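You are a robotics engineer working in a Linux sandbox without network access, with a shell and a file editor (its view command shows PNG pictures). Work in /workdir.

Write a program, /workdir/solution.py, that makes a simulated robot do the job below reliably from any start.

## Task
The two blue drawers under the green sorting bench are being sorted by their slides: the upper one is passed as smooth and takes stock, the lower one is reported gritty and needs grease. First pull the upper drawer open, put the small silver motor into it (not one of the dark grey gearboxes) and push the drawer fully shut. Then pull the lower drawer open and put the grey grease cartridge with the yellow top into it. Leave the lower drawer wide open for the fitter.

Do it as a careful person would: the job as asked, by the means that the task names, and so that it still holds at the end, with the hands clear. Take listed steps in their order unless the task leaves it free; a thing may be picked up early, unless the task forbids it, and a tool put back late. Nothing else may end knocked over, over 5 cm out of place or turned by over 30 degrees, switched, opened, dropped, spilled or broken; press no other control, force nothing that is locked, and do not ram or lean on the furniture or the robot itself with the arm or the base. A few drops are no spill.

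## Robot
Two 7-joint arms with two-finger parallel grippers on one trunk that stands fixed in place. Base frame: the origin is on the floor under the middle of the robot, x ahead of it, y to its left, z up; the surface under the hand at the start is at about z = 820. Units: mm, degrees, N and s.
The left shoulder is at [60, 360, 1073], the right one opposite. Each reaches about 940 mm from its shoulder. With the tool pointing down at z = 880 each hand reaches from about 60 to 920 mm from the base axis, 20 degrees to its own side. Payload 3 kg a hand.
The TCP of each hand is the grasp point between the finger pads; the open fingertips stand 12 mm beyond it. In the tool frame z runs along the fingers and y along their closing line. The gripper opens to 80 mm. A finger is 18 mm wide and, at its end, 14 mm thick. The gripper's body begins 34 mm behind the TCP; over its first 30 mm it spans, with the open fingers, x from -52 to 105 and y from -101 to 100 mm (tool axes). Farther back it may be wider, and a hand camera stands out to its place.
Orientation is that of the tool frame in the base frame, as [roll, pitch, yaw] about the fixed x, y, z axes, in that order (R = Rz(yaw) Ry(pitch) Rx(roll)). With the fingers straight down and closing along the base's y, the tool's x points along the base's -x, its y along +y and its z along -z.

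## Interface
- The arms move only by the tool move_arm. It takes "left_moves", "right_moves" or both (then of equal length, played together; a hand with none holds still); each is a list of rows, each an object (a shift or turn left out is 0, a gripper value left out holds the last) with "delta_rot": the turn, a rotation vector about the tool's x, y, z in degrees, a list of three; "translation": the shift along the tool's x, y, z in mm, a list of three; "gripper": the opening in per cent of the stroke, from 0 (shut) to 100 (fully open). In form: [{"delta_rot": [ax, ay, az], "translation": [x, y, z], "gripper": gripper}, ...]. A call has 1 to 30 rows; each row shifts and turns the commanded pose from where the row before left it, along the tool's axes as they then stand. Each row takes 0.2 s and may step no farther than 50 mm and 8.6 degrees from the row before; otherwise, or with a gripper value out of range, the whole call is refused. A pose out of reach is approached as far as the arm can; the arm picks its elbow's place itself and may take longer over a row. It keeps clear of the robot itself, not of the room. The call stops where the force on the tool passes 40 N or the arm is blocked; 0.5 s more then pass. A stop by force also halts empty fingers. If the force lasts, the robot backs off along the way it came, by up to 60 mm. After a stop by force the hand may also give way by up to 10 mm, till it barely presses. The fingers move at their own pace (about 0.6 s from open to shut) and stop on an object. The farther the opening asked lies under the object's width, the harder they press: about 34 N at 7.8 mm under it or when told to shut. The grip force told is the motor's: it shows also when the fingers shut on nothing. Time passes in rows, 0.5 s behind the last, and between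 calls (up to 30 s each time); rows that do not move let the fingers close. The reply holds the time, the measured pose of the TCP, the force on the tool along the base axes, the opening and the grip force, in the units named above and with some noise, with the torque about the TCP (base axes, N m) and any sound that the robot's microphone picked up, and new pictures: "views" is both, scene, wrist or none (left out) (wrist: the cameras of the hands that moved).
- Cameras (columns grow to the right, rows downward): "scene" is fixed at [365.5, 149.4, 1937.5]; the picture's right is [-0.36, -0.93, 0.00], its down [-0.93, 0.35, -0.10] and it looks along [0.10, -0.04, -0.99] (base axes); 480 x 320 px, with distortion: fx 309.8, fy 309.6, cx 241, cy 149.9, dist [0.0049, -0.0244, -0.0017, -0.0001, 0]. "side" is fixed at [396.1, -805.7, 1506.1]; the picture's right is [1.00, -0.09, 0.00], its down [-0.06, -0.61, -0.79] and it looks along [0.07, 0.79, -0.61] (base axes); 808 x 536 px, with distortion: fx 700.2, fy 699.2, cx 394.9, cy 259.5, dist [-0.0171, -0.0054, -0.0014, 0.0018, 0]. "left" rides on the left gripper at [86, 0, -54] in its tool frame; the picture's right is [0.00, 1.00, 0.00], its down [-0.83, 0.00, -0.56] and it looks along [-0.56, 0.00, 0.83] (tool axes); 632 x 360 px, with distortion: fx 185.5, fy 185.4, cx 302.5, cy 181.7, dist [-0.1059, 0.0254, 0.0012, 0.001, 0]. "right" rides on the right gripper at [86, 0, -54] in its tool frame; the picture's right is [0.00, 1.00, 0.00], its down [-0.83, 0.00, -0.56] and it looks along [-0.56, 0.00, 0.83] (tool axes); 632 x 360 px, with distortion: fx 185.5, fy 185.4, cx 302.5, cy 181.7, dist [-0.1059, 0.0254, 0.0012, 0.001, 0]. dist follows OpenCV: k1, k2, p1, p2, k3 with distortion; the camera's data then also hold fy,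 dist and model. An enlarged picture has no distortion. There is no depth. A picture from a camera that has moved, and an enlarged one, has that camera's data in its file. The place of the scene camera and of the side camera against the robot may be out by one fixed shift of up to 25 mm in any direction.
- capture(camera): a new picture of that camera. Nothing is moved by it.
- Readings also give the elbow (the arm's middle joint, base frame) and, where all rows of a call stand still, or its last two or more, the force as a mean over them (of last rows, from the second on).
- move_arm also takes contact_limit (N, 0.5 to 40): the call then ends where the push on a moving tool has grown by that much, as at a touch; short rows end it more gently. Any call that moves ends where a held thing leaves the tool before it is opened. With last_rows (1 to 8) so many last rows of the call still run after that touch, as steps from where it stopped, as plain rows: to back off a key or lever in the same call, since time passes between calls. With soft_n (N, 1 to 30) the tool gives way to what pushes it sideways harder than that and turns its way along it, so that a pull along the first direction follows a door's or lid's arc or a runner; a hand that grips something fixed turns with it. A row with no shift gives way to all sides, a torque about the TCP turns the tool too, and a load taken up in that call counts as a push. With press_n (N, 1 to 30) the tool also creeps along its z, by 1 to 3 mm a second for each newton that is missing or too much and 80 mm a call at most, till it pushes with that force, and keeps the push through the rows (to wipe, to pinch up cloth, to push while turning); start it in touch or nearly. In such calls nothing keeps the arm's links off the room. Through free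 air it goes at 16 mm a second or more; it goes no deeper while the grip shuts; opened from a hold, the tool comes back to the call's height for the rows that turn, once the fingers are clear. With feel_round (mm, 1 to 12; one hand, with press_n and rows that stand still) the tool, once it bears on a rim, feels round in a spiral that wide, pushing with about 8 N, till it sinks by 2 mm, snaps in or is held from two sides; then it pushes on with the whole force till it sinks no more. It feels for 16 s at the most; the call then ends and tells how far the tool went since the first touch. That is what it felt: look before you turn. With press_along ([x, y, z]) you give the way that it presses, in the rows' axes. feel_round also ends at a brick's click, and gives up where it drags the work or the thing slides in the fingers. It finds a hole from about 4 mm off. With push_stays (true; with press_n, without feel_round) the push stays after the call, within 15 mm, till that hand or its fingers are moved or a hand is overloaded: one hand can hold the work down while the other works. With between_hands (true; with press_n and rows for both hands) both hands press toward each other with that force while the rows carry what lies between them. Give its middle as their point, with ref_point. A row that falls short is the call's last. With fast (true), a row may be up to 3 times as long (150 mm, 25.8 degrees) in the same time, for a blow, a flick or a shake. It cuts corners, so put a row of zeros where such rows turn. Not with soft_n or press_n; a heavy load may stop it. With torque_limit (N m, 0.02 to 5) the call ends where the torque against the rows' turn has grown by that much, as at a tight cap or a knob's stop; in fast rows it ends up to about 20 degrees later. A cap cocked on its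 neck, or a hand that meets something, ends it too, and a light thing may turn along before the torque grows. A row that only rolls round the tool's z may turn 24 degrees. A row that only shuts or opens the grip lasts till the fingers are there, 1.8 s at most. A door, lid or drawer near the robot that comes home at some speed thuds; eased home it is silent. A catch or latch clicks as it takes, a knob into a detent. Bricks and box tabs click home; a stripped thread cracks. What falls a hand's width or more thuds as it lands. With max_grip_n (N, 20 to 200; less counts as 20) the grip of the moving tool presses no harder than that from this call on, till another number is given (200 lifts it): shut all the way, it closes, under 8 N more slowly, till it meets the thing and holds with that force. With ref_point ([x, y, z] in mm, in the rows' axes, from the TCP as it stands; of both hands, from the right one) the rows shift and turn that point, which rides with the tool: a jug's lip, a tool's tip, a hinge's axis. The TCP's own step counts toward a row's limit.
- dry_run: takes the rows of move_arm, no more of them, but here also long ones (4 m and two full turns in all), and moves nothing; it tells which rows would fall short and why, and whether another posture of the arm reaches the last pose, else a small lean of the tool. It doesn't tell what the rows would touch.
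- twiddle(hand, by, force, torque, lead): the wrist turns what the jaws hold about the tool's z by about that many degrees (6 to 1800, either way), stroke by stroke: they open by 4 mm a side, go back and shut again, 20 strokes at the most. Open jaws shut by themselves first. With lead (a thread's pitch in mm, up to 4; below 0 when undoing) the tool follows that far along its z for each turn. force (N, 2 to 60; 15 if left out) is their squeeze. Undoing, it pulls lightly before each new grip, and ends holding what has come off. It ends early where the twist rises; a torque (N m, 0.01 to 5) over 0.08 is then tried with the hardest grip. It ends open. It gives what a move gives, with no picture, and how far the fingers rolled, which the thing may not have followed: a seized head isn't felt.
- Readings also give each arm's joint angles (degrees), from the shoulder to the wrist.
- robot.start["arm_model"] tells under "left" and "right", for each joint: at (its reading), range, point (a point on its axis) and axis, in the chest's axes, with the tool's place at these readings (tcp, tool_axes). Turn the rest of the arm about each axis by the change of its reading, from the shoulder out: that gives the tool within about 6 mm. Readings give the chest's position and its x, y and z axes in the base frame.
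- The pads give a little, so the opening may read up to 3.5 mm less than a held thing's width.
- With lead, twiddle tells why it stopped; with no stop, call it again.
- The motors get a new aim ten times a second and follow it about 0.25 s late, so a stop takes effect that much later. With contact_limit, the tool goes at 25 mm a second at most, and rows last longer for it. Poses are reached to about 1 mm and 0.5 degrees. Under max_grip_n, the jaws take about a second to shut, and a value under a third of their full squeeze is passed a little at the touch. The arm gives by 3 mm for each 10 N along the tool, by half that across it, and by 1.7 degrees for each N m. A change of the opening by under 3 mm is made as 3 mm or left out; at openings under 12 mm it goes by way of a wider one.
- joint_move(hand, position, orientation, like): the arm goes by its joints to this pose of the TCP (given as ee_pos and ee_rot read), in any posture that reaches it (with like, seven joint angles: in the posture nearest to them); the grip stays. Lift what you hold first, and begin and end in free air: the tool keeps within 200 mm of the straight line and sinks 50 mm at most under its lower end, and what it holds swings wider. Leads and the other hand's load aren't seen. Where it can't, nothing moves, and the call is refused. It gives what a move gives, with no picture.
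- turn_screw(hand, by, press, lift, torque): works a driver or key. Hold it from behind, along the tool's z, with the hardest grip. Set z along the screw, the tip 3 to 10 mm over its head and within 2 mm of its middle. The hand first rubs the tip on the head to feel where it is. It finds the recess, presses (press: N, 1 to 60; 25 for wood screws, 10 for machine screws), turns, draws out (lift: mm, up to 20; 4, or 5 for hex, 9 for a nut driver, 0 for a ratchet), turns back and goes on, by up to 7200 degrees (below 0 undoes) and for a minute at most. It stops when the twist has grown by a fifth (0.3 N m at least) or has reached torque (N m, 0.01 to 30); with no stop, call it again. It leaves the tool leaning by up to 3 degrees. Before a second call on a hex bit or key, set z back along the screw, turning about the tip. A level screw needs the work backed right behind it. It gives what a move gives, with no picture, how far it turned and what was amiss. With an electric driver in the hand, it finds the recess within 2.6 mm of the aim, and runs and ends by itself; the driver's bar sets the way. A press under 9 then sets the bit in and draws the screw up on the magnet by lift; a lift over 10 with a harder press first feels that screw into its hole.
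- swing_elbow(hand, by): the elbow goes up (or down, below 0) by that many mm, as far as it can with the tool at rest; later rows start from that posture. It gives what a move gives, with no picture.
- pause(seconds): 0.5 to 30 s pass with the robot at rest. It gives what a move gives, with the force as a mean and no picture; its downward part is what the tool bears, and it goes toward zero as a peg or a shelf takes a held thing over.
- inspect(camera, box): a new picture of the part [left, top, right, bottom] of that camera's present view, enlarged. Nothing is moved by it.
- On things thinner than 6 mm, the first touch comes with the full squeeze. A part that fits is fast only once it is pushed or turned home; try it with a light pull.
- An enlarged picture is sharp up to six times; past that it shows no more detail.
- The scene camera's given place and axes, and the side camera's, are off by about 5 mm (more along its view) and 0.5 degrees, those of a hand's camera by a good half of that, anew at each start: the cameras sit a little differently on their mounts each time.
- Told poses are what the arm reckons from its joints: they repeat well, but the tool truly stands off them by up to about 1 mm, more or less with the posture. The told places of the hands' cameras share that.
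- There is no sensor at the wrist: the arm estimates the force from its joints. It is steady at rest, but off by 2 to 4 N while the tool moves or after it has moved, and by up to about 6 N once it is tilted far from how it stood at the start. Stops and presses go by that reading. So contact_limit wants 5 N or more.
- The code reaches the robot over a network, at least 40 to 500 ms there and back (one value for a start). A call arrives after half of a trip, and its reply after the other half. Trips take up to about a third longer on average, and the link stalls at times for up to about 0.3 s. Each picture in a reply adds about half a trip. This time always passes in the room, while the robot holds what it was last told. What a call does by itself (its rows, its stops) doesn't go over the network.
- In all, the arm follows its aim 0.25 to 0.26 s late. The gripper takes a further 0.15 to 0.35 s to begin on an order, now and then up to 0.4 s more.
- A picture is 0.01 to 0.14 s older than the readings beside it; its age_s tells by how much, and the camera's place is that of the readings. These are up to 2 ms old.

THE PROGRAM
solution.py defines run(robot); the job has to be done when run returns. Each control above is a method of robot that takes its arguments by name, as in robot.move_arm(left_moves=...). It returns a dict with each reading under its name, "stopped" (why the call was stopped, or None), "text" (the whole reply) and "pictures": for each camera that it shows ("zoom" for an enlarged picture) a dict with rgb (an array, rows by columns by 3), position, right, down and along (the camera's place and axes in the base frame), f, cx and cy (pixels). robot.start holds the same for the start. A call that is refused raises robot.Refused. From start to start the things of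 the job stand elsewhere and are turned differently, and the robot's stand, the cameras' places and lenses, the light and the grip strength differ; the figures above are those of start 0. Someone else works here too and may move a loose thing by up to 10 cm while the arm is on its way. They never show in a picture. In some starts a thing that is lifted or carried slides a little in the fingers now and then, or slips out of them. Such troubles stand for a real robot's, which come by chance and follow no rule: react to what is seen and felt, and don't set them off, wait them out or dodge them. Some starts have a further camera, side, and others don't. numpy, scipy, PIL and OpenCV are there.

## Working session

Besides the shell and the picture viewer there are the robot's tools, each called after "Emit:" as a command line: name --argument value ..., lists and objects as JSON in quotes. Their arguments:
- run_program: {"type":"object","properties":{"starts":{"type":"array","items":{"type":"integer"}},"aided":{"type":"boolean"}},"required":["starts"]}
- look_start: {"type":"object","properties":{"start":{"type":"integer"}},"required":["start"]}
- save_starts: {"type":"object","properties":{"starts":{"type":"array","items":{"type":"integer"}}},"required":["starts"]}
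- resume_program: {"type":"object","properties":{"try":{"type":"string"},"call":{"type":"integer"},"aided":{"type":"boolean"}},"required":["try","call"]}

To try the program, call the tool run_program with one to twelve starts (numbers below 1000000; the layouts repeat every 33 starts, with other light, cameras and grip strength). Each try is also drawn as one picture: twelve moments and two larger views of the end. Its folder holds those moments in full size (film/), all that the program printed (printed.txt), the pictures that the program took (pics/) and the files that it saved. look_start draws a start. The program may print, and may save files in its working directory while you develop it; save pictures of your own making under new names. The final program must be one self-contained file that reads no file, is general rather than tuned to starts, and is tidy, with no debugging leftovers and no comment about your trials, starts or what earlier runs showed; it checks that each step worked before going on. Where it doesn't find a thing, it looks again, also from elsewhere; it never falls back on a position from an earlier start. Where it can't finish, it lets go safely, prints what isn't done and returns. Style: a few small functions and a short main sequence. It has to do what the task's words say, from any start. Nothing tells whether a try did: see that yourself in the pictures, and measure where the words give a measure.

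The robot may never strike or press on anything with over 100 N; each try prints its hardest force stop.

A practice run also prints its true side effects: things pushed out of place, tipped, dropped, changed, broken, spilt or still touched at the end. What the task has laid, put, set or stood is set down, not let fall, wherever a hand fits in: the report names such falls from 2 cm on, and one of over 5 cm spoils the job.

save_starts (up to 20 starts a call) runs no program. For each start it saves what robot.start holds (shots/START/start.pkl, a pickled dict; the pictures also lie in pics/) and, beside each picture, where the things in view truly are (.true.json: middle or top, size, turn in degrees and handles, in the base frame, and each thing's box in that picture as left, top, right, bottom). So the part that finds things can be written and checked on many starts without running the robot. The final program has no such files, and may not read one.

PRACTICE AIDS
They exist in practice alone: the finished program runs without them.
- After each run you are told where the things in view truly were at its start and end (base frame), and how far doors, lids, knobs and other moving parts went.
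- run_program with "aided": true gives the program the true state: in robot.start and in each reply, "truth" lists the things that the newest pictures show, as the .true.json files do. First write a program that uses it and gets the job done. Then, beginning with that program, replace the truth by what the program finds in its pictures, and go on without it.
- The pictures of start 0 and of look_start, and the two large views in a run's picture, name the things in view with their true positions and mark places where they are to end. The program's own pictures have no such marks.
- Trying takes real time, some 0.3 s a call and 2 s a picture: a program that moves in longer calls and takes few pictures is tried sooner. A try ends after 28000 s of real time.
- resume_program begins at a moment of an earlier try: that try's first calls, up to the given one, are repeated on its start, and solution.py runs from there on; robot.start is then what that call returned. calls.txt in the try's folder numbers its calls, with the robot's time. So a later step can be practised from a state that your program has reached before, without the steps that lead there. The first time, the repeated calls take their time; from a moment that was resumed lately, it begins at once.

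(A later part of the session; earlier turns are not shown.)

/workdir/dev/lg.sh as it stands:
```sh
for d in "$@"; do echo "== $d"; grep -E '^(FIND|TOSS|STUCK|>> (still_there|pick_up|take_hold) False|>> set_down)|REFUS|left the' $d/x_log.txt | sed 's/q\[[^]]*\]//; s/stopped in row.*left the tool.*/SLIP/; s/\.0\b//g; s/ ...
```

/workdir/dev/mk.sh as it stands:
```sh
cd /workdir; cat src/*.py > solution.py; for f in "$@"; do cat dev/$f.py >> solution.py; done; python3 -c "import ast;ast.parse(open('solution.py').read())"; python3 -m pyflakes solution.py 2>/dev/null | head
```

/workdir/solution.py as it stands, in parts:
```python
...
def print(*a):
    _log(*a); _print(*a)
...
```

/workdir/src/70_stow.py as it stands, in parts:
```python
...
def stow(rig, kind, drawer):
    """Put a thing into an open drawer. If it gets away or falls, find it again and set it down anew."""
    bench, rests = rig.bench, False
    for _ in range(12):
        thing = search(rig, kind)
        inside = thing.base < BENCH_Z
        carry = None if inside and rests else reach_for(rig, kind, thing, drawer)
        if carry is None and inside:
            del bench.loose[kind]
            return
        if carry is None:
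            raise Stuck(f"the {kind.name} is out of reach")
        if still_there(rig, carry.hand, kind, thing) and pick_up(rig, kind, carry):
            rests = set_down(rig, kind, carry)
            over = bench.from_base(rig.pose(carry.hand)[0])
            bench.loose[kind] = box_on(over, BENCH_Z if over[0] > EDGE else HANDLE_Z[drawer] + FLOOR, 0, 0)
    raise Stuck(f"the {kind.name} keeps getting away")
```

View /workdir/runs/014_start59/film.png

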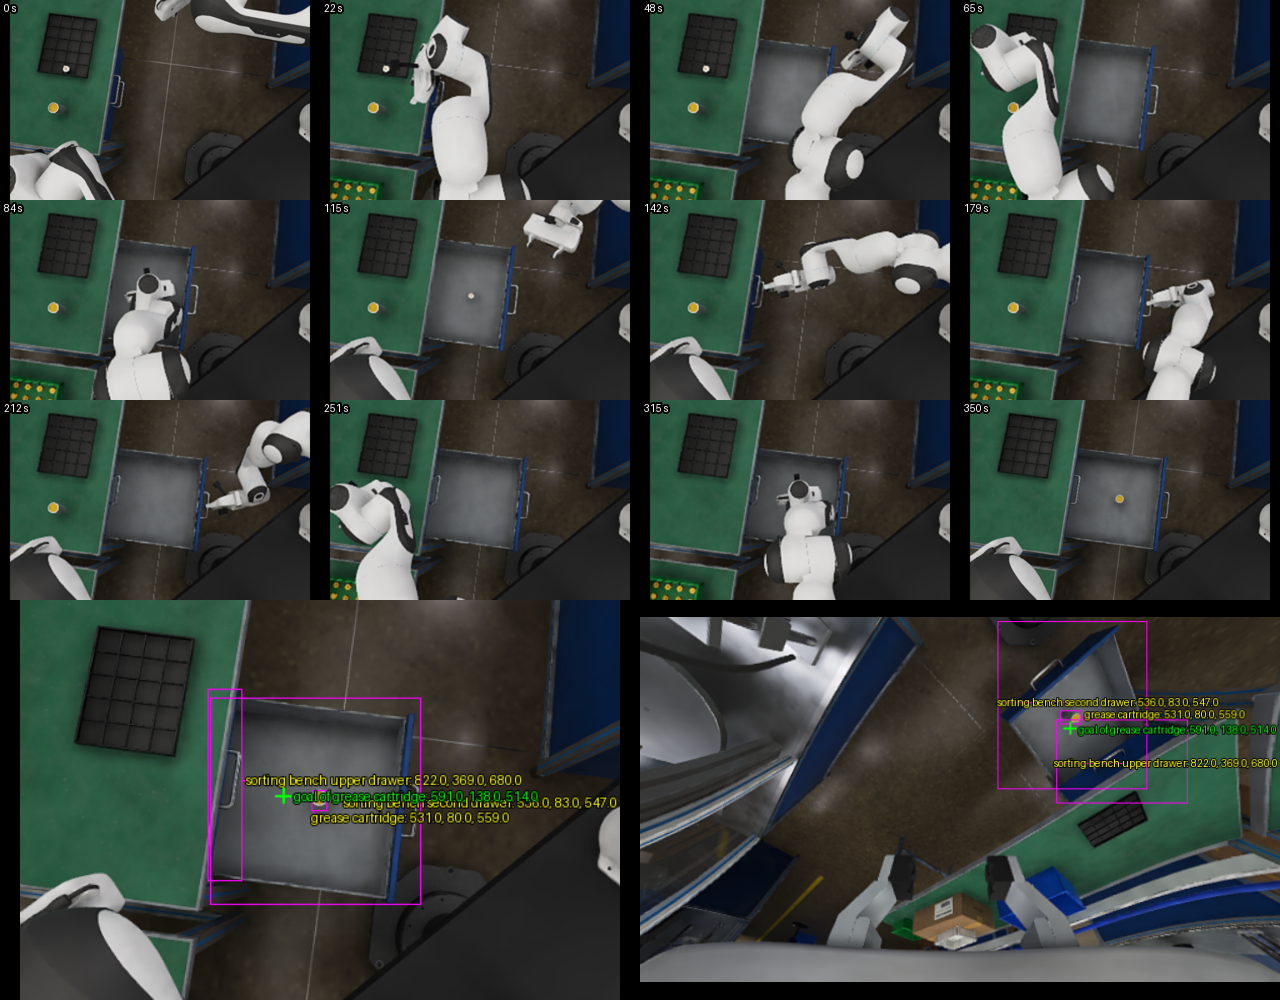

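Emit:
run_program --starts '[68,69,70,71,72,73,74,75,76,77,78,79]'

```text
start 68: the program ran to its end; ended at 403 s after 210 calls; force stops 0; side effects: none; picture: runs/015_start68/film.png
truly, at the start (base frame, mm): sorting bench upper drawer middle [842.0, 30.0, 680.0], slid to 0.0 (shut 0.0, open 416.0); pinion motor middle [730.0, -191.0, 841.0], turned 166.0 degrees; sorting bench second drawer middle [842.0, 30.0, 547.0], slid to 0.0 (shut 0.0, open 416.0); grease cartridge middle [885.0, 113.0, 865.0], turned 33.0 degrees; parts tray middle [802.0, -100.0, 828.0], turned -90.0 degrees; brass pulley middle [807.0, 478.0, 831.0], turned -84.0 degrees; parts bin middle [830.0, 480.0, 855.0], turned -90.0 degrees; brass pulley middle [806.0, 521.0, 831.0], turned -111.0 degrees
truly, at the end (base frame, mm): sorting bench upper drawer middle [842.0, 30.0, 680.0], slid to 0.0 (shut 0.0, open 416.0); pinion motor middle [800.0, 28.0, 665.0], turned -167.0 degrees; sorting bench second drawer middle [439.0, 30.0, 547.0], slid to 402.4 (shut 0.0, open 416.0); grease cartridge middle [435.0, 30.0, 559.0], turned 9.0 degrees; sorting bench second drawer floor top [518.0, 30.0, 514.0], turned -90.0 degrees
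truly, parts that move: sorting bench upper drawer slides from 0 (shut) to 416 (open) mm: 0 at the start, 0 to 332.9 on the way, 0 at the end; sorting bench second drawer slides from 0 (shut) to 416 (open) mm: 0 at the start, 0 to 402.4 on the way, 402.4 at the end
  REFUSED joint_move right it found no way there; nothing moved

start 69: the program ran to its end; ended at 215 s after 121 calls; force stops 0; side effects: none; picture: runs/015_start69/film.png
truly, at the start (base frame, mm): sorting bench upper drawer middle [786.0, 121.0, 680.0], slid to 0.0 (shut 0.0, open 416.0); pinion motor middle [889.0, 79.0, 841.0], turned -57.0 degrees; sorting bench second drawer middle [786.0, 121.0, 547.0], slid to 0.0 (shut 0.0, open 416.0); grease cartridge middle [682.0, 288.0, 865.0], turned 95.0 degrees; parts tray middle [837.0, 96.0, 828.0], turned -45.0 degrees; brass pulley middle [413.0, 387.0, 831.0], turned 52.0 degrees; brass pulley middle [445.0, 414.0, 831.0], turned -39.0 degrees; parts bin middle [460.0, 431.0, 855.0], turned -45.0 degrees; brass pulley middle [476.0, 448.0, 831.0], turned -172.0 degrees; brass pulley middle [384.0, 412.0, 831.0], turned -112.0 degrees; brass pulley middle [414.0, 444.0, 831.0], turned -66.0 degrees; brass pulley middle [508.0, 478.0, 831.0], turned 153.0 degrees
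truly, at the end (base frame, mm): sorting bench upper drawer middle [786.0, 121.0, 680.0], slid to -0.0 (shut 0.0, open 416.0); pinion motor middle [762.0, 87.0, 665.0], turned -85.0 degrees; sorting bench second drawer middle [500.0, -165.0, 547.0], slid to 405.3 (shut 0.0, open 416.0); grease cartridge middle [499.0, -173.0, 559.0], turned 52.0 degrees; sorting bench second drawer floor top [555.0, -110.0, 514.0], turned -45.0 degrees
truly, parts that move: sorting bench upper drawer slides from 0 (shut) to 416 (open) mm: 0 at the start, 0 to 336.5 on the way, -0 at the end; sorting bench second drawer slides from 0 (shut) to 416 (open) mm: 0 at the start, 0 to 405.3 on the way, 405.3 at the end

start 70: the program ran to its end; ended at 304 s after 157 calls; force stops 0; side effects: none; picture: runs/015_start70/film.png
truly, at the start (base frame, mm): sorting bench upper drawer middle [716.0, 192.0, 680.0], slid to 0.0 (shut 0.0, open 416.0); pinion motor middle [883.0, 106.0, 841.0], turned 141.0 degrees; sorting bench second drawer middle [716.0, 192.0, 547.0], slid to 0.0 (shut 0.0, open 416.0); grease cartridge middle [713.0, 233.0, 865.0], turned -134.0 degrees; parts tray middle [870.0, 163.0, 828.0], turned -45.0 degrees; brass pulley middle [402.0, 460.0, 831.0], turned 58.0 degrees; brass pulley middle [433.0, 490.0, 831.0], turned -90.0 degrees; brass pulley middle [464.0, 520.0, 831.0], turned 97.0 degrees; parts bin middle [389.0, 502.0, 855.0], turned -45.0 degrees; brass pulley middle [374.0, 485.0, 831.0], turned -39.0 degrees; brass pulley middle [405.0, 519.0, 831.0], turned -172.0 degrees; brass pulley middle [437.0, 549.0, 831.0], turned 153.0 degrees
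truly, at the end (base frame, mm): sorting bench upper drawer middle [716.0, 192.0, 680.0], slid to 0.0 (shut 0.0, open 416.0); pinion motor middle [690.0, 164.0, 665.0], turned 112.0 degrees; sorting bench second drawer middle [428.0, -95.0, 547.0], slid to 406.7 (shut 0.0, open 416.0); grease cartridge middle [426.0, -101.0, 559.0], turned -179.0 degrees; sorting bench second drawer floor top [483.0, -40.0, 514.0], turned -45.0 degrees
truly, parts that move: sorting bench upper drawer slides from 0 (shut) to 416 (open) mm: 0 at the start, 0 to 336.7 on the way, 0 at the end; sorting bench second drawer slides from 0 (shut) to 416 (open) mm: 0 at the start, 0 to 406.7 on the way, 406.7 at the end

start 71: the program ran to its end; ended at 296 s after 133 calls; force stops 0; side effects: none; picture: runs/015_start71/film.png
truly, at the start (base frame, mm): sorting bench upper drawer middle [716.0, 404.0, 680.0], slid to 0.0 (shut 0.0, open 416.0); pinion motor middle [908.0, 284.0, 841.0], turned -149.0 degrees; sorting bench second drawer middle [716.0, 404.0, 547.0], slid to 0.0 (shut 0.0, open 416.0); grease cartridge middle [549.0, 281.0, 865.0], turned -55.0 degrees; brass pulley middle [369.0, 639.0, 831.0], turned 138.0 degrees; brass pulley middle [402.0, 672.0, 831.0], turned 58.0 degrees; brass pulley middle [342.0, 669.0, 831.0], turned 52.0 degrees; brass pulley middle [433.0, 702.0, 831.0], turned -90.0 degrees; brass pulley middle [374.0, 697.0, 831.0], turned -39.0 degrees; parts bin middle [389.0, 714.0, 855.0], turned -45.0 degrees; brass pulley middle [314.0, 695.0, 831.0], turned -112.0 degrees; brass pulley middle [406.0, 731.0, 831.0], turned -172.0 degrees; brass pulley middle [464.0, 732.0, 831.0], turned 97.0 degrees; brass pulley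 middle [343.0, 727.0, 831.0], turned -66.0 degrees; brass pulley middle [437.0, 761.0, 831.0], turned 153.0 degrees; brass pulley middle [376.0, 757.0, 831.0], turned 134.0 degrees
truly, at the end (base frame, mm): sorting bench upper drawer middle [716.0, 404.0, 680.0], slid to 0.0 (shut 0.0, open 416.0); pinion motor middle [729.0, 327.0, 665.0], turned -176.0 degrees; sorting bench second drawer middle [430.0, 119.0, 547.0], slid to 404.1 (shut 0.0, open 416.0); grease cartridge middle [426.0, 106.0, 559.0], turned -81.0 degrees; sorting bench second drawer floor top [485.0, 174.0, 514.0], turned -45.0 degrees
truly, parts that move: sorting bench upper drawer slides from 0 (shut) to 416 (open) mm: 0 at the start, 0 to 336.1 on the way, 0 at the end; sorting bench second drawer slides from 0 (shut) to 416 (open) mm: 0 at the start, 0 to 404.1 on the way, 404.1 at the end

start 72: the program ran to its end; ended at 236 s after 130 calls; force stops 0; side effects: none; picture: runs/015_start72/film.png
truly, at the start (base frame, mm): sorting bench upper drawer middle [857.0, 192.0, 680.0], slid to 0.0 (shut 0.0, open 416.0); pinion motor middle [909.0, 199.0, 841.0], turned 93.0 degrees; sorting bench second drawer middle [857.0, 192.0, 547.0], slid to 0.0 (shut 0.0, open 416.0); grease cartridge middle [780.0, 346.0, 865.0], turned 147.0 degrees; brass pulley middle [510.0, 427.0, 831.0], turned 138.0 degrees; brass pulley middle [483.0, 457.0, 831.0], turned 52.0 degrees; brass pulley middle [544.0, 460.0, 831.0], turned 58.0 degrees; brass pulley middle [515.0, 485.0, 831.0], turned -39.0 degrees; brass pulley middle [455.0, 483.0, 831.0], turned -112.0 degrees; parts bin middle [530.0, 502.0, 855.0], turned -45.0 degrees; brass pulley middle [575.0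, 490.0, 831.0], turned -90.0 degrees; brass pulley middle [484.0, 515.0, 831.0], turned -66.0 degrees; brass pulley middle [547.0, 519.0, 831.0], turned -172.0 degrees; brass pulley middle [606.0, 519.0, 831.0], turned 97.0 degrees
truly, at the end (base frame, mm): sorting bench upper drawer middle [857.0, 192.0, 680.0], slid to -0.0 (shut 0.0, open 416.0); pinion motor middle [827.0, 163.0, 665.0], turned 65.0 degrees; sorting bench second drawer middle [570.0, -95.0, 547.0], slid to 406.2 (shut 0.0, open 416.0); grease cartridge middle [567.0, -100.0, 559.0], turned 106.0 degrees; sorting bench second drawer floor top [625.0, -40.0, 514.0], turned -45.0 degrees
truly, parts that move: sorting bench upper drawer slides from 0 (shut) to 416 (open) mm: 0 at the start, 0 to 334.1 on the way, -0 at the end; sorting bench second drawer slides from 0 (shut) to 416 (open) mm: 0 at the start, 0 to 406.2 on the way, 406.2 at the end

start 73: the program ran to its end; ended at 392 s after 191 calls; force stops 0; side effects: none; picture: runs/015_start73/film.png
truly, at the start (base frame, mm): sorting bench upper drawer middle [842.0, 30.0, 680.0], slid to 0.0 (shut 0.0, open 416.0); pinion motor middle [877.0, -188.0, 841.0], turned -33.0 degrees; sorting bench second drawer middle [842.0, 30.0, 547.0], slid to 0.0 (shut 0.0, open 416.0); grease cartridge middle [875.0, 237.0, 865.0], turned 31.0 degrees; parts tray middle [901.0, -100.0, 828.0], turned -90.0 degrees; brass pulley middle [763.0, 441.0, 831.0], turned 93.0 degrees
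truly, at the end (base frame, mm): sorting bench upper drawer middle [842.0, 30.0, 680.0], slid to -0.0 (shut 0.0, open 416.0); pinion motor middle [694.0, -130.0, 659.0], turned -97.0 degrees; sorting bench second drawer middle [437.0, 30.0, 547.0], slid to 405.0 (shut 0.0, open 416.0); grease cartridge middle [433.0, 28.0, 559.0], turned -1.0 degrees; sorting bench second drawer floor top [515.0, 30.0, 514.0], turned -90.0 degrees
truly, parts that move: sorting bench upper drawer slides from 0 (shut) to 416 (open) mm: 0 at the start, 0 to 333.7 on the way, -0 at the end; sorting bench second drawer slides from 0 (shut) to 416 (open) mm: 0 at the start, 0 to 405 on the way, 405 at the end

start 74: the program ran to its end; ended at 224 s after 121 calls; force stops 0; side effects: none; picture: runs/015_start74/film.png
truly, at the start (base frame, mm): sorting bench upper drawer middle [786.0, 192.0, 680.0], slid to 0.0 (shut 0.0, open 416.0); pinion motor middle [784.0, 129.0, 841.0], turned -169.0 degrees; sorting bench second drawer middle [786.0, 192.0, 547.0], slid to 0.0 (shut 0.0, open 416.0); grease cartridge middle [576.0, 194.0, 865.0], turned -86.0 degrees; brass pulley middle [439.0, 427.0, 831.0], turned 138.0 degrees; brass pulley middle [473.0, 460.0, 831.0], turned 58.0 degrees; brass pulley middle [413.0, 457.0, 831.0], turned 52.0 degrees; brass pulley middle [445.0, 485.0, 831.0], turned -39.0 degrees; brass pulley middle [504.0, 490.0, 831.0], turned -90.0 degrees; parts bin middle [460.0, 502.0, 855.0], turned -45.0 degrees; brass pulley middle [384.0, 483.0, 831.0], turned -112.0 degrees; brass pulley middle [476.0, 519.0, 831.0], turned -172.0 degrees; brass pulley middle [535.0, 519.0, 831.0], turned 97.0 degrees; brass pulley middle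 [414.0, 515.0, 831.0], turned -66.0 degrees; brass pulley middle [446.0, 545.0, 831.0], turned 134.0 degrees; brass pulley middle [508.0, 549.0, 831.0], turned 153.0 degrees
truly, at the end (base frame, mm): sorting bench upper drawer middle [786.0, 192.0, 680.0], slid to 0.0 (shut 0.0, open 416.0); pinion motor middle [756.0, 163.0, 665.0], turned 160.0 degrees; sorting bench second drawer middle [499.0, -95.0, 547.0], slid to 405.9 (shut 0.0, open 416.0); grease cartridge middle [494.0, -99.0, 559.0], turned -115.0 degrees; sorting bench second drawer floor top [554.0, -40.0, 514.0], turned -45.0 degrees
truly, parts that move: sorting bench upper drawer slides from 0 (shut) to 416 (open) mm: 0 at the start, 0 to 337 on the way, 0 at the end; sorting bench second drawer slides from 0 (shut) to 416 (open) mm: 0 at the start, 0 to 405.9 on the way, 405.9 at the end

start 75: the program ran to its end; ended at 258 s after 141 calls; force stops 0; side effects: none; picture: runs/015_start75/film.png
truly, at the start (base frame, mm): sorting bench upper drawer middle [892.0, 369.0, 680.0], slid to 0.0 (shut 0.0, open 416.0); pinion motor middle [907.0, 207.0, 841.0], turned 51.0 degrees; sorting bench second drawer middle [892.0, 369.0, 547.0], slid to 0.0 (shut 0.0, open 416.0); grease cartridge middle [833.0, 380.0, 865.0], turned 134.0 degrees; brass pulley middle [545.0, 604.0, 831.0], turned 138.0 degrees; brass pulley middle [519.0, 634.0, 831.0], turned 52.0 degrees
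truly, at the end (base frame, mm): sorting bench upper drawer middle [892.0, 369.0, 680.0], slid to -0.0 (shut 0.0, open 416.0); pinion motor middle [862.0, 334.0, 665.0], turned 34.0 degrees; sorting bench second drawer middle [606.0, 83.0, 547.0], slid to 404.9 (shut 0.0, open 416.0); grease cartridge middle [643.0, 28.0, 532.0], turned 66.0 degrees; sorting bench second drawer floor top [661.0, 138.0, 514.0], turned -45.0 degrees
truly, parts that move: sorting bench upper drawer slides from 0 (shut) to 416 (open) mm: 0 at the start, 0 to 332.4 on the way, -0 at the end; sorting bench second drawer slides from 0 (shut) to 416 (open) mm: 0 at the start, 0 to 404.9 on the way, 404.9 at the end

start 76: the program ran to its end; ended at 250 s after 126 calls; force stops 0; side effects: none; picture: runs/015_start76/film.png
truly, at the start (base frame, mm): sorting bench upper drawer middle [786.0, 263.0, 680.0], slid to 0.0 (shut 0.0, open 416.0); pinion motor middle [801.0, 83.0, 841.0], turned -124.0 degrees; sorting bench second drawer middle [786.0, 263.0, 547.0], slid to 0.0 (shut 0.0, open 416.0); grease cartridge middle [547.0, 281.0, 865.0], turned -29.0 degrees; brass pulley middle [445.0, 555.0, 831.0], turned -39.0 degrees; parts bin middle [460.0, 573.0, 855.0], turned -45.0 degrees
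truly, at the end (base frame, mm): sorting bench upper drawer middle [786.0, 263.0, 680.0], slid to 0.0 (shut 0.0, open 416.0); pinion motor middle [757.0, 235.0, 665.0], turned -143.0 degrees; sorting bench second drawer middle [500.0, -24.0, 547.0], slid to 405.0 (shut 0.0, open 416.0); grease cartridge middle [493.0, -26.0, 559.0], turned -63.0 degrees; sorting bench second drawer floor top [555.0, 32.0, 514.0], turned -45.0 degrees
truly, parts that move: sorting bench upper drawer slides from 0 (shut) to 416 (open) mm: 0 at the start, 0 to 335.5 on the way, 0 at the end; sorting bench second drawer slides from 0 (shut) to 416 (open) mm: 0 at the start, 0 to 405 on the way, 405 at the end

start 77: the program ran to its end; ended at 234 s after 126 calls; force stops 1, the hardest at 40 N; side effects: none; picture: runs/015_start77/film.png
truly, at the start (base frame, mm): sorting bench upper drawer middle [822.0, 298.0, 680.0], slid to 0.0 (shut 0.0, open 416.0); pinion motor middle [937.0, 235.0, 841.0], turned 133.0 degrees; sorting bench second drawer middle [822.0, 298.0, 547.0], slid to 0.0 (shut 0.0, open 416.0); grease cartridge middle [697.0, 481.0, 865.0], turned 86.0 degrees; brass pulley middle [475.0, 533.0, 831.0], turned 138.0 degrees; brass pulley middle [508.0, 566.0, 831.0], turned 58.0 degrees; brass pulley middle [448.0, 563.0, 831.0], turned 52.0 degrees; brass pulley middle [539.0, 596.0, 831.0], turned -90.0 degrees; brass pulley middle [480.0, 591.0, 831.0], turned -39.0 degrees; parts bin middle [495.0, 608.0, 855.0], turned -45.0 degrees; brass pulley middle [420.0, 589.0, 831.0], turned -112.0 degrees; brass pulley middle [570.0, 626.0, 831.0], turned 97.0 degrees; brass pulley middle [512.0, 625.0, 831.0], turned -172.0 degrees
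truly, at the end (base frame, mm): sorting bench upper drawer middle [822.0, 298.0, 680.0], slid to -0.0 (shut 0.0, open 416.0); pinion motor middle [790.0, 271.0, 665.0], turned 107.0 degrees; sorting bench second drawer middle [538.0, 15.0, 547.0], slid to 400.6 (shut 0.0, open 416.0); grease cartridge middle [530.0, 9.0, 559.0], turned 39.0 degrees; sorting bench second drawer floor top [594.0, 70.0, 514.0], turned -45.0 degrees
truly, parts that move: sorting bench upper drawer slides from 0 (shut) to 416 (open) mm: 0 at the start, 0 to 334.5 on the way, -0 at the end; sorting bench second drawer slides from 0 (shut) to 416 (open) mm: 0 at the start, 0 to 400.6 on the way, 400.6 at the end

start 78: the program ran to its end; ended at 251 s after 138 calls; force stops 0; side effects: none; picture: runs/015_start78/film.png
truly, at the start (base frame, mm): sorting bench upper drawer middle [786.0, 263.0, 680.0], slid to 0.0 (shut 0.0, open 416.0); pinion motor middle [894.0, 143.0, 841.0], turned -37.0 degrees; sorting bench second drawer middle [786.0, 263.0, 547.0], slid to 0.0 (shut 0.0, open 416.0); grease cartridge middle [733.0, 374.0, 865.0], turned 65.0 degrees; brass pulley middle [413.0, 528.0, 831.0], turned 52.0 degrees; brass pulley middle [445.0, 555.0, 831.0], turned -39.0 degrees; parts bin middle [460.0, 573.0, 855.0], turned -45.0 degrees; brass pulley middle [384.0, 554.0, 831.0], turned -112.0 degrees; brass pulley middle [476.0, 589.0, 831.0], turned -172.0 degrees; brass pulley middle [414.0, 585.0, 831.0], turned -66.0 degrees; brass pulley middle [508.0, 619.0, 831.0], turned 153.0 degrees; brass pulley middle [446.0, 615.0, 831.0], turned 134.0 degrees
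truly, at the end (base frame, mm): sorting bench upper drawer middle [786.0, 263.0, 680.0], slid to -0.0 (shut 0.0, open 416.0); pinion motor middle [760.0, 232.0, 665.0], turned -61.0 degrees; sorting bench second drawer middle [499.0, -24.0, 547.0], slid to 406.1 (shut 0.0, open 416.0); grease cartridge middle [494.0, -27.0, 559.0], turned 22.0 degrees; sorting bench second drawer floor top [554.0, 31.0, 514.0], turned -45.0 degrees
truly, parts that move: sorting bench upper drawer slides from 0 (shut) to 416 (open) mm: 0 at the start, 0 to 336.7 on the way, -0 at the end; sorting bench second drawer slides from 0 (shut) to 416 (open) mm: 0 at the start, 0 to 406.1 on the way, 406.1 at the end

start 79: the program ran to its end; ended at 239 s after 127 calls; force stops 0; side effects: none; picture: runs/015_start79/film.png
truly, at the start (base frame, mm): sorting bench upper drawer middle [786.0, 263.0, 680.0], slid to 0.0 (shut 0.0, open 416.0); pinion motor middle [837.0, 52.0, 841.0], turned -129.0 degrees; sorting bench second drawer middle [786.0, 263.0, 547.0], slid to 0.0 (shut 0.0, open 416.0); grease cartridge middle [498.0, 266.0, 865.0], turned 72.0 degrees; brass pulley middle [473.0, 530.0, 831.0], turned 58.0 degrees; brass pulley middle [445.0, 555.0, 831.0], turned -39.0 degrees; parts bin middle [460.0, 573.0, 855.0], turned -45.0 degrees; brass pulley middle [504.0, 561.0, 831.0], turned -90.0 degrees
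truly, at the end (base frame, mm): sorting bench upper drawer middle [786.0, 263.0, 680.0], slid to -0.0 (shut 0.0, open 416.0); pinion motor middle [759.0, 231.0, 665.0], turned -146.0 degrees; sorting bench second drawer middle [501.0, -22.0, 547.0], slid to 403.2 (shut 0.0, open 416.0); grease cartridge middle [498.0, -28.0, 559.0], turned 42.0 degrees; sorting bench second drawer floor top [556.0, 33.0, 514.0], turned -45.0 degrees
truly, parts that move: sorting bench upper drawer slides from 0 (shut) to 416 (open) mm: 0 at the start, 0 to 331.6 on the way, -0 at the end; sorting bench second drawer slides from 0 (shut) to 416 (open) mm: 0 at the start, 0 to 403.2 on the way, 403.2 at the end
```

```bash
cd /workdir && sh dev/lg.sh runs/015_start68 runs/015_start73 runs/015_start75; echo; echo "--- 77 force stop"; grep -n -i -B4 -A4 'passed\|40 N' runs/015_start77/x_log.txt | sed 's/q\[[^]]*\]//' | cut -c1-260 | head -30
```

```text
== runs/015_start68
FIND 001_grease_230 [150,-40,820] -> ([276.2,83,872],822,None) true None 0.2s
FIND 002_grease_50 [276,83,820] -> ([273.2,83.5,872],820,None) true None 0.0s
  REFUSED joint_move right it found no way there; nothing moved
FIND 003_motor_230 [150,-40,820] -> ([121.1,-221.1,837.5],822,None) true None 0.1s
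FIND 004_motor_50 [121,-221,820] -> ([123.1,-221.7,837.5],822,None) true None 0.0s
>> set_down True
FIND 005_motor_230 [-167,0,648] -> ([-142.9,-1,656],648,None) true None 0.1s
FIND 006_motor_50 [-143,-1,648] -> ([-142,-1.4,656],648,None) true None 0.0s
FIND 007_grease_230 [150,160,820] -> ([274.2,83.7,872],822,None) true None 0.2s
FIND 008_grease_50 [274,84,820] -> ([273.6,82.9,872],820,None) true None 0.0s
>> set_down True
FIND 009_grease_230 [-202,0,514] -> ([-175,1.2,566.5],514.5,None) true None 0.1s
FIND 010_grease_50 [-175,1,514] -> ([-175.7,0.8,566.5],514.5,None) true None 0.0s
== runs/015_start73
FIND 001_grease_230 [150,-40,820] -> ([266.1,208.9,872],820,None) true None 0.2s
FIND 002_grease_50 [266,209,820] -> ([263.8,207.2,872],820,None) true None 0.0s
FIND 003_motor_230 [150,-40,820] -> ([265.4,-216.8,837.5],822,None) true None 0.1s
FIND 004_motor_50 [265,-217,820] -> ([265.4,-218.1,837.5],822,None) true None 0.0s
   133.3 move_ r b[-142.2,0.6,787.3] F[4,-2,-1] w0 g18.7  heard: thud SLIP
>> set_down False
FIND 005_motor_230 [-167,0,648] -> ([-245.9,-159.3,651],648,354) true None 0.2s
FIND 006_motor_50 [-246,-159,648] -> ([-246.6,-161,651],648,351) true None 0.2s
FIND 007_grease_230 [150,160,820] -> ([265.1,207.4,872],822,None) true None 0.2s
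FIND 008_grease_50 [265,207,820] -> ([263.8,207,872],820,None) true None 0.0s
>> set_down True
FIND 009_grease_230 [-203,0,514] -> ([-179.4,-2.6,566.5],514.5,None) true None 0.1s
FIND 010_grease_50 [-179,-3,514] -> ([-179,-2,566.5],514.5,None) true None 0.0s
== runs/015_start75
FIND 001_grease_230 [150,-40,820] -> ([202.4,53.8,872],822,None) true None 0.1s
FIND 002_grease_50 [202,54,820] -> ([201.7,52.5,872],820,None) true None 0.0s
FIND 003_motor_230 [150,-40,820] -> ([129.9,-121.5,837.5],822,None) true None 0.1s
FIND 004_motor_50 [130,-122,820] -> ([129.2,-121.8,837.5],822,None) true None 0.0s
>> set_down True
FIND 005_motor_230 [-166,0,648] -> ([-144.1,1.3,656],648,None) true None 0.1s
FIND 006_motor_50 [-144,1,648] -> ([-144,0.5,656],648,None) true None 0.0s
FIND 007_grease_230 [150,-40,820] -> ([202.3,53.6,872],822,None) true None 0.2s
FIND 008_grease_50 [202,54,820] -> ([201.7,52.6,872],820,None) true None 0.0s
   200.9 move_ l b[-137.5,4.6,911] F[1,-2,2] w0 g0.1  heard: thud SLIP
>> set_down False
FIND 009_grease_230 [-202,0,514] -> ([-56.1,-87.5,519.5],514.5,120) true None 1.5s
FIND 010_grease_50 [-56,-88,514] -> ([-59.6,-81.5,519.5],514.5,120) true None 0.6s
>> set_down True
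FIND 011_grease_230 [-202,0,514] -> ([-182.1,-65.9,519.5],514.5,108) true None 1.4s
FIND 012_grease_50 [-182,-66,514] -> ([-183,-63.1,519.5],514.5,108) true None 0.7s

--- 77 force stop
79-   151.4 joint r b[-52.8, -20.7, 589.5] F[-1, 2, -1] w39.9 g0.2  dq 0.9
80-   152.4 move_ r b[-52.7, -20.7, 589.7] F[-1, 2, -2] w39.9 g0.1 
81-   153.3 move_ r b[-52.6, -20.9, 589.7] F[-1, 1, -1] w39.9 g0.0 
82-   156.3 move_ r b[-0.7, 0.4, 570.3] F[-2, 1, 0] w39.9 g0.0 
83:   157.4 move_ r b[0.2, 0.4, 572.0] F[-1, 1, 0] w10.9 g35.2  stops so far: 1, the hardest at 40 N stopped in row 1 (right hand): the force on the tool passed its limit at 40 N (the readings are from after the stop); the commanded pose is now the measured on
84->> take_hold True
85:   164.0 move_ r b[-400.7, -0.8, 571.8] F[16, -3, 0] w10.9 g35.2  stops so far: 1, the hardest at 40 N
86->> shift_drawer None
87:   165.9 move_ r b[-400.6, -0.9, 571.8] F[0, 0, 0] w39.9 g0.0  stops so far: 1, the hardest at 40 N
88:   167.3 move_ r b[-449.8, -14.6, 585.8] F[1, 2, -2] w39.9 g0.0  stops so far: 1, the hardest at 40 N
89:   169.1 joint r b[-479.2, -16.9, 603.9] F[-2, 3, 0] w39.9 g0.0  dq 2.2 stops so far: 1, the hardest at 40 N
90:   170.8 joint r b[-352.6, -113.1, 819.7] F[-2, 3, 1] w39.9 g0.1  dq 1.7 stops so far: 1, the hardest at 40 N
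91:   172.4 joint r b[-379.0, -223.3, 1049.6] F[-2, 1, 1] w39.9 g0.1  dq 0.6 stops so far: 1, the hardest at 40 N
92:   174.1 joint r b[-517.1, -287.9, 1326.8] F[-1, -1, -1] w39.9 g0.0  dq 0.4 stops so far: 1, the hardest at 40 N
93:   176.2 joint l b[149.0, 94.6, 1147.1] F[1, 0, -1] w56.1 g0.1  dq 1.4 stops so far: 1, the hardest at 40 N
94-FIND 007_grease_230 [150.0, 160.0, 820.0] -> ([274.7, 220.3, 872.0], 822.0, None) true None 0.2s
95:   178.5 joint l b[288.0, 157.0, 1096.8] F[1, 1, -2] w56.1 g0.1  dq 0.3 stops so far: 1, the hardest at 40 N
96-FIND 008_grease_50 [275.0, 220.0, 820.0] -> ([274.2, 219.3, 872.0], 820.0, None) true None 0.0s
97:   182.8 joint l b[298.8, 164.4, 1057.0] F[0, 0, -1] w56.1 g0.1  dq 1.9 stops so far: 1, the hardest at 40 N
98:   184.4 joint l b[300.3, 177.9, 1016.6] F[0, 0, -1] w56.1 g0.1  dq 2.9 stops so far: 1, the hardest at 40 N
99:   186.1 joint l b[291.1, 195.8, 979.5] F[-1, -1, -1] w56.1 g0.0  dq 1.4 stops so far: 1, the hardest at 40 N
100:   187.7 joint l b[273.9, 219.3, 943.9] F[0, 0, 0] w56.1 g0.1  dq 3.2 stops so far: 1, the hardest at 40 N
101:   189.1 move_ l b[274.0, 219.6, 944.2] F[0, 0, 0] w68.0 g0.2  stops so far: 1, the hardest at 40 N
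102:   189.9 move_ l b[274.0, 219.6, 944.2] F[0, 0, 0] w68.0 g0.2  stops so far: 1, the hardest at 40 N
103->> still_there True
104:   192.5 move_ l b[274.6, 218.4, 903.0] F[1, 1, 0] w68.0 g0.0  stops so far: 1, the hardest at 40 N
105:   194.5 move_ l b[274.0, 220.0, 884.5] F[0, 0, 0] w68.0 g0.1  stops so far: 1, the hardest at 40 N
106:   196.6 move_ l b[274.6, 219.5, 885.4] F[0, 0, 0] w35.3 g35.0  stops so far: 1, the hardest at 40 N
107->> pick_up True
108:   203.2 move_ l b[-176.7, 0.5, 911.3] F[0, 1, 0] w35.3 g34.6  stops so far: 1, the hardest at 40 N
```

```bash
cd /workdir && ls runs/015_start73 | head -20; ls runs | tr '\n' ' ' | cut -c1-3000; echo; grep -l 'left the tool' runs/*/x_log.txt 2>/dev/null | tr '\n' ' '
```

```text
calls.txt
film
film.png
pics
printed.txt
solution.py
x_001_grease_230.pkl
x_001_grease_230.png
x_002_grease_50.pkl
x_002_grease_50.png
x_003_motor_230.pkl
x_003_motor_230.png
x_004_motor_50.pkl
x_004_motor_50.png
x_005_motor_230.pkl
x_005_motor_230.png
x_006_motor_50.pkl
x_006_motor_50.png
x_007_grease_230.pkl
x_007_grease_230.png
003_start1 004_start1 005_start0 006_start14 006_start17 006_start18 006_start2 006_start22 006_start28 006_start5 006_start9 007_start15 007_start22 007_start27 007_start8 008_start22 009_start55 010_start33 010_start34 010_start35 010_start36 010_start37 010_start38 010_start39 010_start40 010_start41 010_start42 010_start43 010_start44 011_start14 011_start18 011_start2 011_start22 011_start42 011_start9 012_start45 012_start46 012_start47 012_start48 012_start49 012_start50 012_start51 012_start52 012_start53 012_start54 013_start2 014_start56 014_start57 014_start58 014_start59 014_start60 014_start61 014_start62 014_start63 014_start64 014_start65 014_start66 014_start67 015_start68 015_start69 015_start70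 015_start71 015_start72 015_start73 015_start74 015_start75 015_start76 015_start77 015_start78 015_start79 

runs/006_start14/x_log.txt runs/006_start18/x_log.txt runs/006_start2/x_log.txt runs/006_start22/x_log.txt runs/006_start28/x_log.txt runs/006_start9/x_log.txt runs/008_start22/x_log.txt runs/010_start34/x_log.txt runs/010_start41/x_log.txt runs/010_start42/x_log.txt runs/011_start14/x_log.txt runs/011_start2/x_log.txt runs/011_start9/x_log.txt runs/015_start70/x_log.txt runs/015_start73/x_log.txt runs/015_start75/x_log.txt 
```

View /workdir/runs/015_start73/film.png

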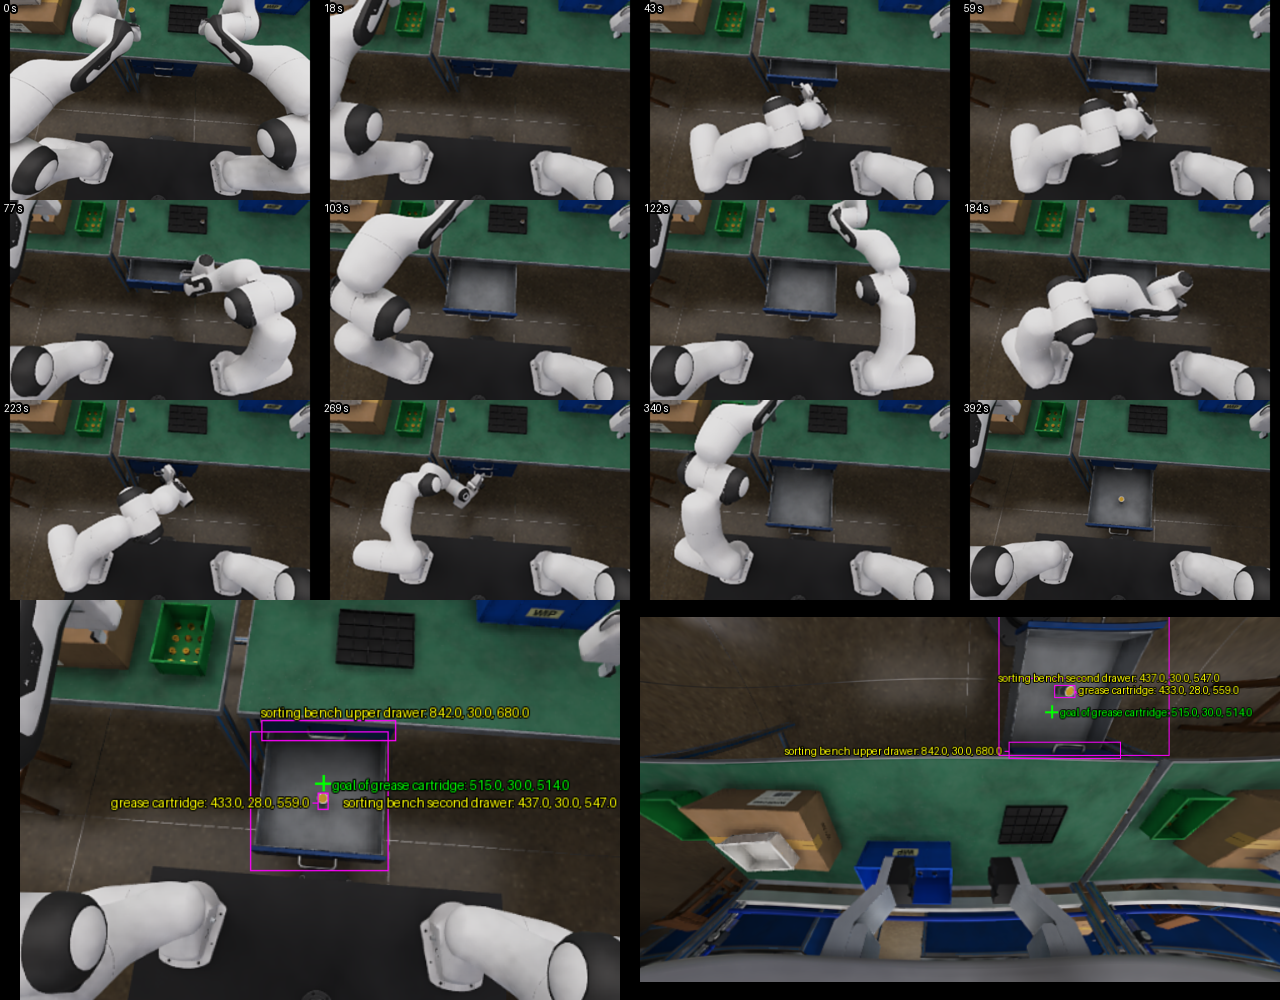

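```bash
cd /workdir && sh dev/lg.sh runs/015_start70; grep -n -B3 -A8 'left the tool' runs/015_start70/x_log.txt | sed 's/q\[[^]]*\]//' | cut -c1-200; for f in $(grep -l 'left the tool' runs/*/x_log.txt); do echo "$f: $(grep 'left the tool' $f | sed 's/q\[[^]]*\]//; s/stopped in row.*//' | cut -c1-100 | tr '\n' '|')"; done
```

```text
== runs/015_start70
FIND 001_grease_230 [150,-40,820] -> ([257,32.1,872],822,None) true None 0.2s
FIND 002_grease_50 [257,32,820] -> ([257.8,32.6,872],820,None) true None 0.0s
FIND 003_motor_230 [150,-40,820] -> ([288.4,-179.8,837.5],822,None) true None 0.1s
FIND 004_motor_50 [288,-180,820] -> ([292.1,-178.8,837.5],822,None) true None 0.0s
    93.2 move_ l b[-143.8,-0.1,687.8] F[-2,0,0] w3.8 g23.6  SLIP
>> set_down False
FIND 005_motor_230 [-168,0,648] -> ([-144,1.9,656],648,None) true None 0.1s
FIND 006_motor_50 [-144,2,648] -> ([-143.6,2,656],648,None) true None 0.0s
>> set_down True
FIND 007_motor_230 [-168,0,648] -> ([-144.4,0.1,656],648,None) true None 0.1s
FIND 008_motor_50 [-144,0,648] -> ([-143.5,0.1,656],648,None) true None 0.0s
FIND 009_grease_230 [150,-40,820] -> ([257.1,32.1,872],822,None) true None 0.2s
FIND 010_grease_50 [257,32,820] -> ([257.6,32.5,872],820,None) true None 0.1s
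>> set_down True
FIND 011_grease_230 [-204,0,514] -> ([-180.4,0.5,566.5],514.5,None) true None 0.1s
FIND 012_grease_50 [-180,0,514] -> ([-179.8,0.2,566.5],514.5,None) true None 0.0s
42->> pick_up True
43-    88.0 move_ l b[-144.4, 0.6, 877.0] F[-1, 1, -1] w24.0 g23.3 
44-    90.5 move_ l b[-143.9, 0.5, 702.1] F[-2, 0, -2] w24.0 g22.7 
45:    93.2 move_ l b[-143.8, -0.1, 687.8] F[-2, 0, 0] w3.8 g23.6  stopped in row 8 (left hand): the held thing left the tool; the commanded pose is now the measured one
46-    95.1 move_ l b[-144.0, -0.1, 687.8] F[-2, 0, -1] w55.9 g0.3 
47-    96.7 move_ l b[-143.2, 17.8, 729.0] F[-2, 0, -2] w55.9 g0.0 
48-    97.9 move_ l b[-143.0, 17.4, 769.3] F[-1, 0, -1] w55.9 g0.1 
49->> set_down False
50-   100.0 joint l b[-114.5, -21.3, 831.8] F[-3, 0, -1] w55.9 g0.0  dq 0.4
51-   101.2 joint l b[-95.6, -37.3, 868.9] F[-1, 0, -1] w55.9 g0.0  dq 0.7
52-   103.2 joint l b[119.1, 2.1, 1022.4] F[-1, -2, -1] w55.9 g0.1  dq 0.5
53-   105.2 joint l b[247.0, 149.8, 1182.3] F[-2, -1, -1] w55.9 g0.1  dq 8.6
runs/006_start14/x_log.txt:    246.1 move_ l b[126.4, 87.3, 937.4] F[1, -2, 2] w0.0 g18.6  |STOP |   272.4 move_ l b[170.9, 108.5, 937.0] F[0, 0, 1] w0.0 g20.0  |STOP |   300.9 move_ l b[67.5, 59.2, 937.4] F[0, -1, 2] w0.0 g19.7  |STOP |
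runs/006_start18/x_log.txt:     83.1 move_ l b[69.7, -119.2, 896.8] F[0, -2, 0] w0.0 g21.4  |STOP |   270.1 move_ l b[374.3, 87.0, 938.0] F[0, 0, 0] w0.0 g21.4  |STOP |
runs/006_start2/x_log.txt:    145.0 move_ r b[71.8, -64.5, 894.5] F[-1, -1, 1] w0.0 g21.5  |STOP |
runs/006_start22/x_log.txt:    197.0 move_ l b[-20.2, 43.3, 937.2] F[0, 0, 0] w0.0 g23.6  heard: thud |STOP |
runs/006_start28/x_log.txt:     88.3 move_ l b[-143.1, -60.2, 702.5] F[-1, -1, 1] w0.0 g12.0  |STOP |
runs/006_start9/x_log.txt:    193.9 move_ l b[-177.9, -0.4, 852.1] F[1, 0, -3] w0.0 g20.8  heard: thud |STOP |
runs/008_start22/x_log.txt:    371.1 move_ l b[-146.6, 19.1, 561.6] F[-1, 1, 1] w0.0 g34.7  |
runs/010_start34/x_log.txt:     89.8 move_ l b[-142.9, -0.9, 777.1] F[-2, 0, 1] w0.0 g30.3  |
runs/010_start41/x_log.txt:     73.2 move_ l b[-86.6, -8.1, 875.2] F[1, 0, 0] w0.4 g0.0  heard: thud |
runs/010_start42/x_log.txt:    155.6 move_ l b[15.7, -0.9, 702.5] F[-1, 2, 3] w0.0 g20.3  |>> shift_drawer |   202.1 move_ l b[20.3, -0.2, 704.2] F[-2, 1, 4] w0.0 g21.0  |>> shift_drawer |   354.3 move_ l b[15.9, -0.2, 703.8] F[-1, 3, 4] w0.0 g20.9  |>> shift_drawer |   512.6 move_ l b[20.2, 0.9, 704.1] F[-1, 1, 4] w0.0 g21.0  |>> shift_drawer |
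runs/011_start14/x_log.txt:    111.5 move_ l b[-101.0, 0.6, 698.6] F[-1, -2, 3] w0.0 g20.0  |
runs/011_start2/x_log.txt:    430.6 move_ l b[-176.6, -1.9, 661.7] F[0, 1, 3] w11.3 g0.0  heard: thud |
runs/011_start9/x_log.txt:     55.9 move_ l b[27.0, -76.0, 878.0] F[0, 3, -2] w4.7 g0.1  |
runs/015_start70/x_log.txt:     93.2 move_ l b[-143.8, -0.1, 687.8] F[-2, 0, 0] w3.8 g23.6  |
runs/015_start73/x_log.txt:    133.3 move_ r b[-142.2, 0.6, 787.3] F[4, -2, -1] w0.0 g18.7  heard: thud |
runs/015_start75/x_log.txt:    200.9 move_ l b[-137.5, 4.6, 911.0] F[1, -2, 2] w0.0 g0.1  heard: thud |
```

```bash
cd /workdir && python3 - <<'E'
import glob,re
p='src/70_stow.py'; s=open(p).read()
old="""        if carry is None and inside:
            del bench.loose[kind]
            return
"""
new="""        if carry is None and inside:
            if not rests:
                print(f"The {kind.name} slipped into the drawer and stays where it fell: the hand doesn't fit there.")
            del bench.loose[kind]
            return
"""
assert old in s; open(p,'w').write(s.replace(old,new))
files=sorted(glob.glob('src/*.py'))
for i,f in enumerate(files):
    t=open(f).read().strip('\n')+'\n'
    if i: t=('\n' if i==1 else '\n\n')+t
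    open(f,'w').write(t)
E
sh dev/mk.sh; awk 'length>120' solution.py; grep -n -B3 '^# -----' solution.py | cut -c1-90 | head -60; python3 -m pycodestyle --max-line-length=120 solution.py 2>&1 | head; cp solution.py dev/solution_v2.py; sh dev/mk.sh harness
```

```text
13-from scipy.spatial.distance import cdist
14-from scipy.spatial.transform import Rotation
15-
16:# ---------------------------------------------------------------- the arms
--
145-    return [(a[0] + (b[0] - a[0]) * t, a[1] @ turn(spin, t)) for t in np.arange(1, n +
146-
147-
148:# ---------------------------------------------------------------- the room
--
222-        return (v > FRONT + 18 - self.out[drawer]) & (np.abs(u) < WALL - 3) & in_sight
223-
224-
225:# ---------------------------------------------------------------- seeing
--
334-    return Bench(bench.to_base((0, places[0, votes.argmax(), 1], 0)), edge[0])
335-
336-
337:# ---------------------------------------------------------------- finding the motor a
--
434-CARTRIDGE = Kind("grease cartridge", find_cartridge, 35.5, 90)
435-
436-
437:# ---------------------------------------------------------------- moving
--
611-    rig.call("move_arm", **{hand + "_moves": [{"gripper": width / 0.8}, {}]})
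612-
613-
614:# ---------------------------------------------------------------- choosing poses
--
759-                break
760-
761-
762:# ---------------------------------------------------------------- looking
--
834-    raise Stuck(f"the {kind.name} is nowhere to be seen")
835-
836-
837:# ---------------------------------------------------------------- the drawers
--
915-    slide(rig, drawer, 0, 0)
916-
917-
918:# ---------------------------------------------------------------- putting things away
--
998-    raise Stuck(f"the {kind.name} keeps getting away")
999-
1000-
1001:# ---------------------------------------------------------------- the job
python3.13: No module named pycodestyle
```

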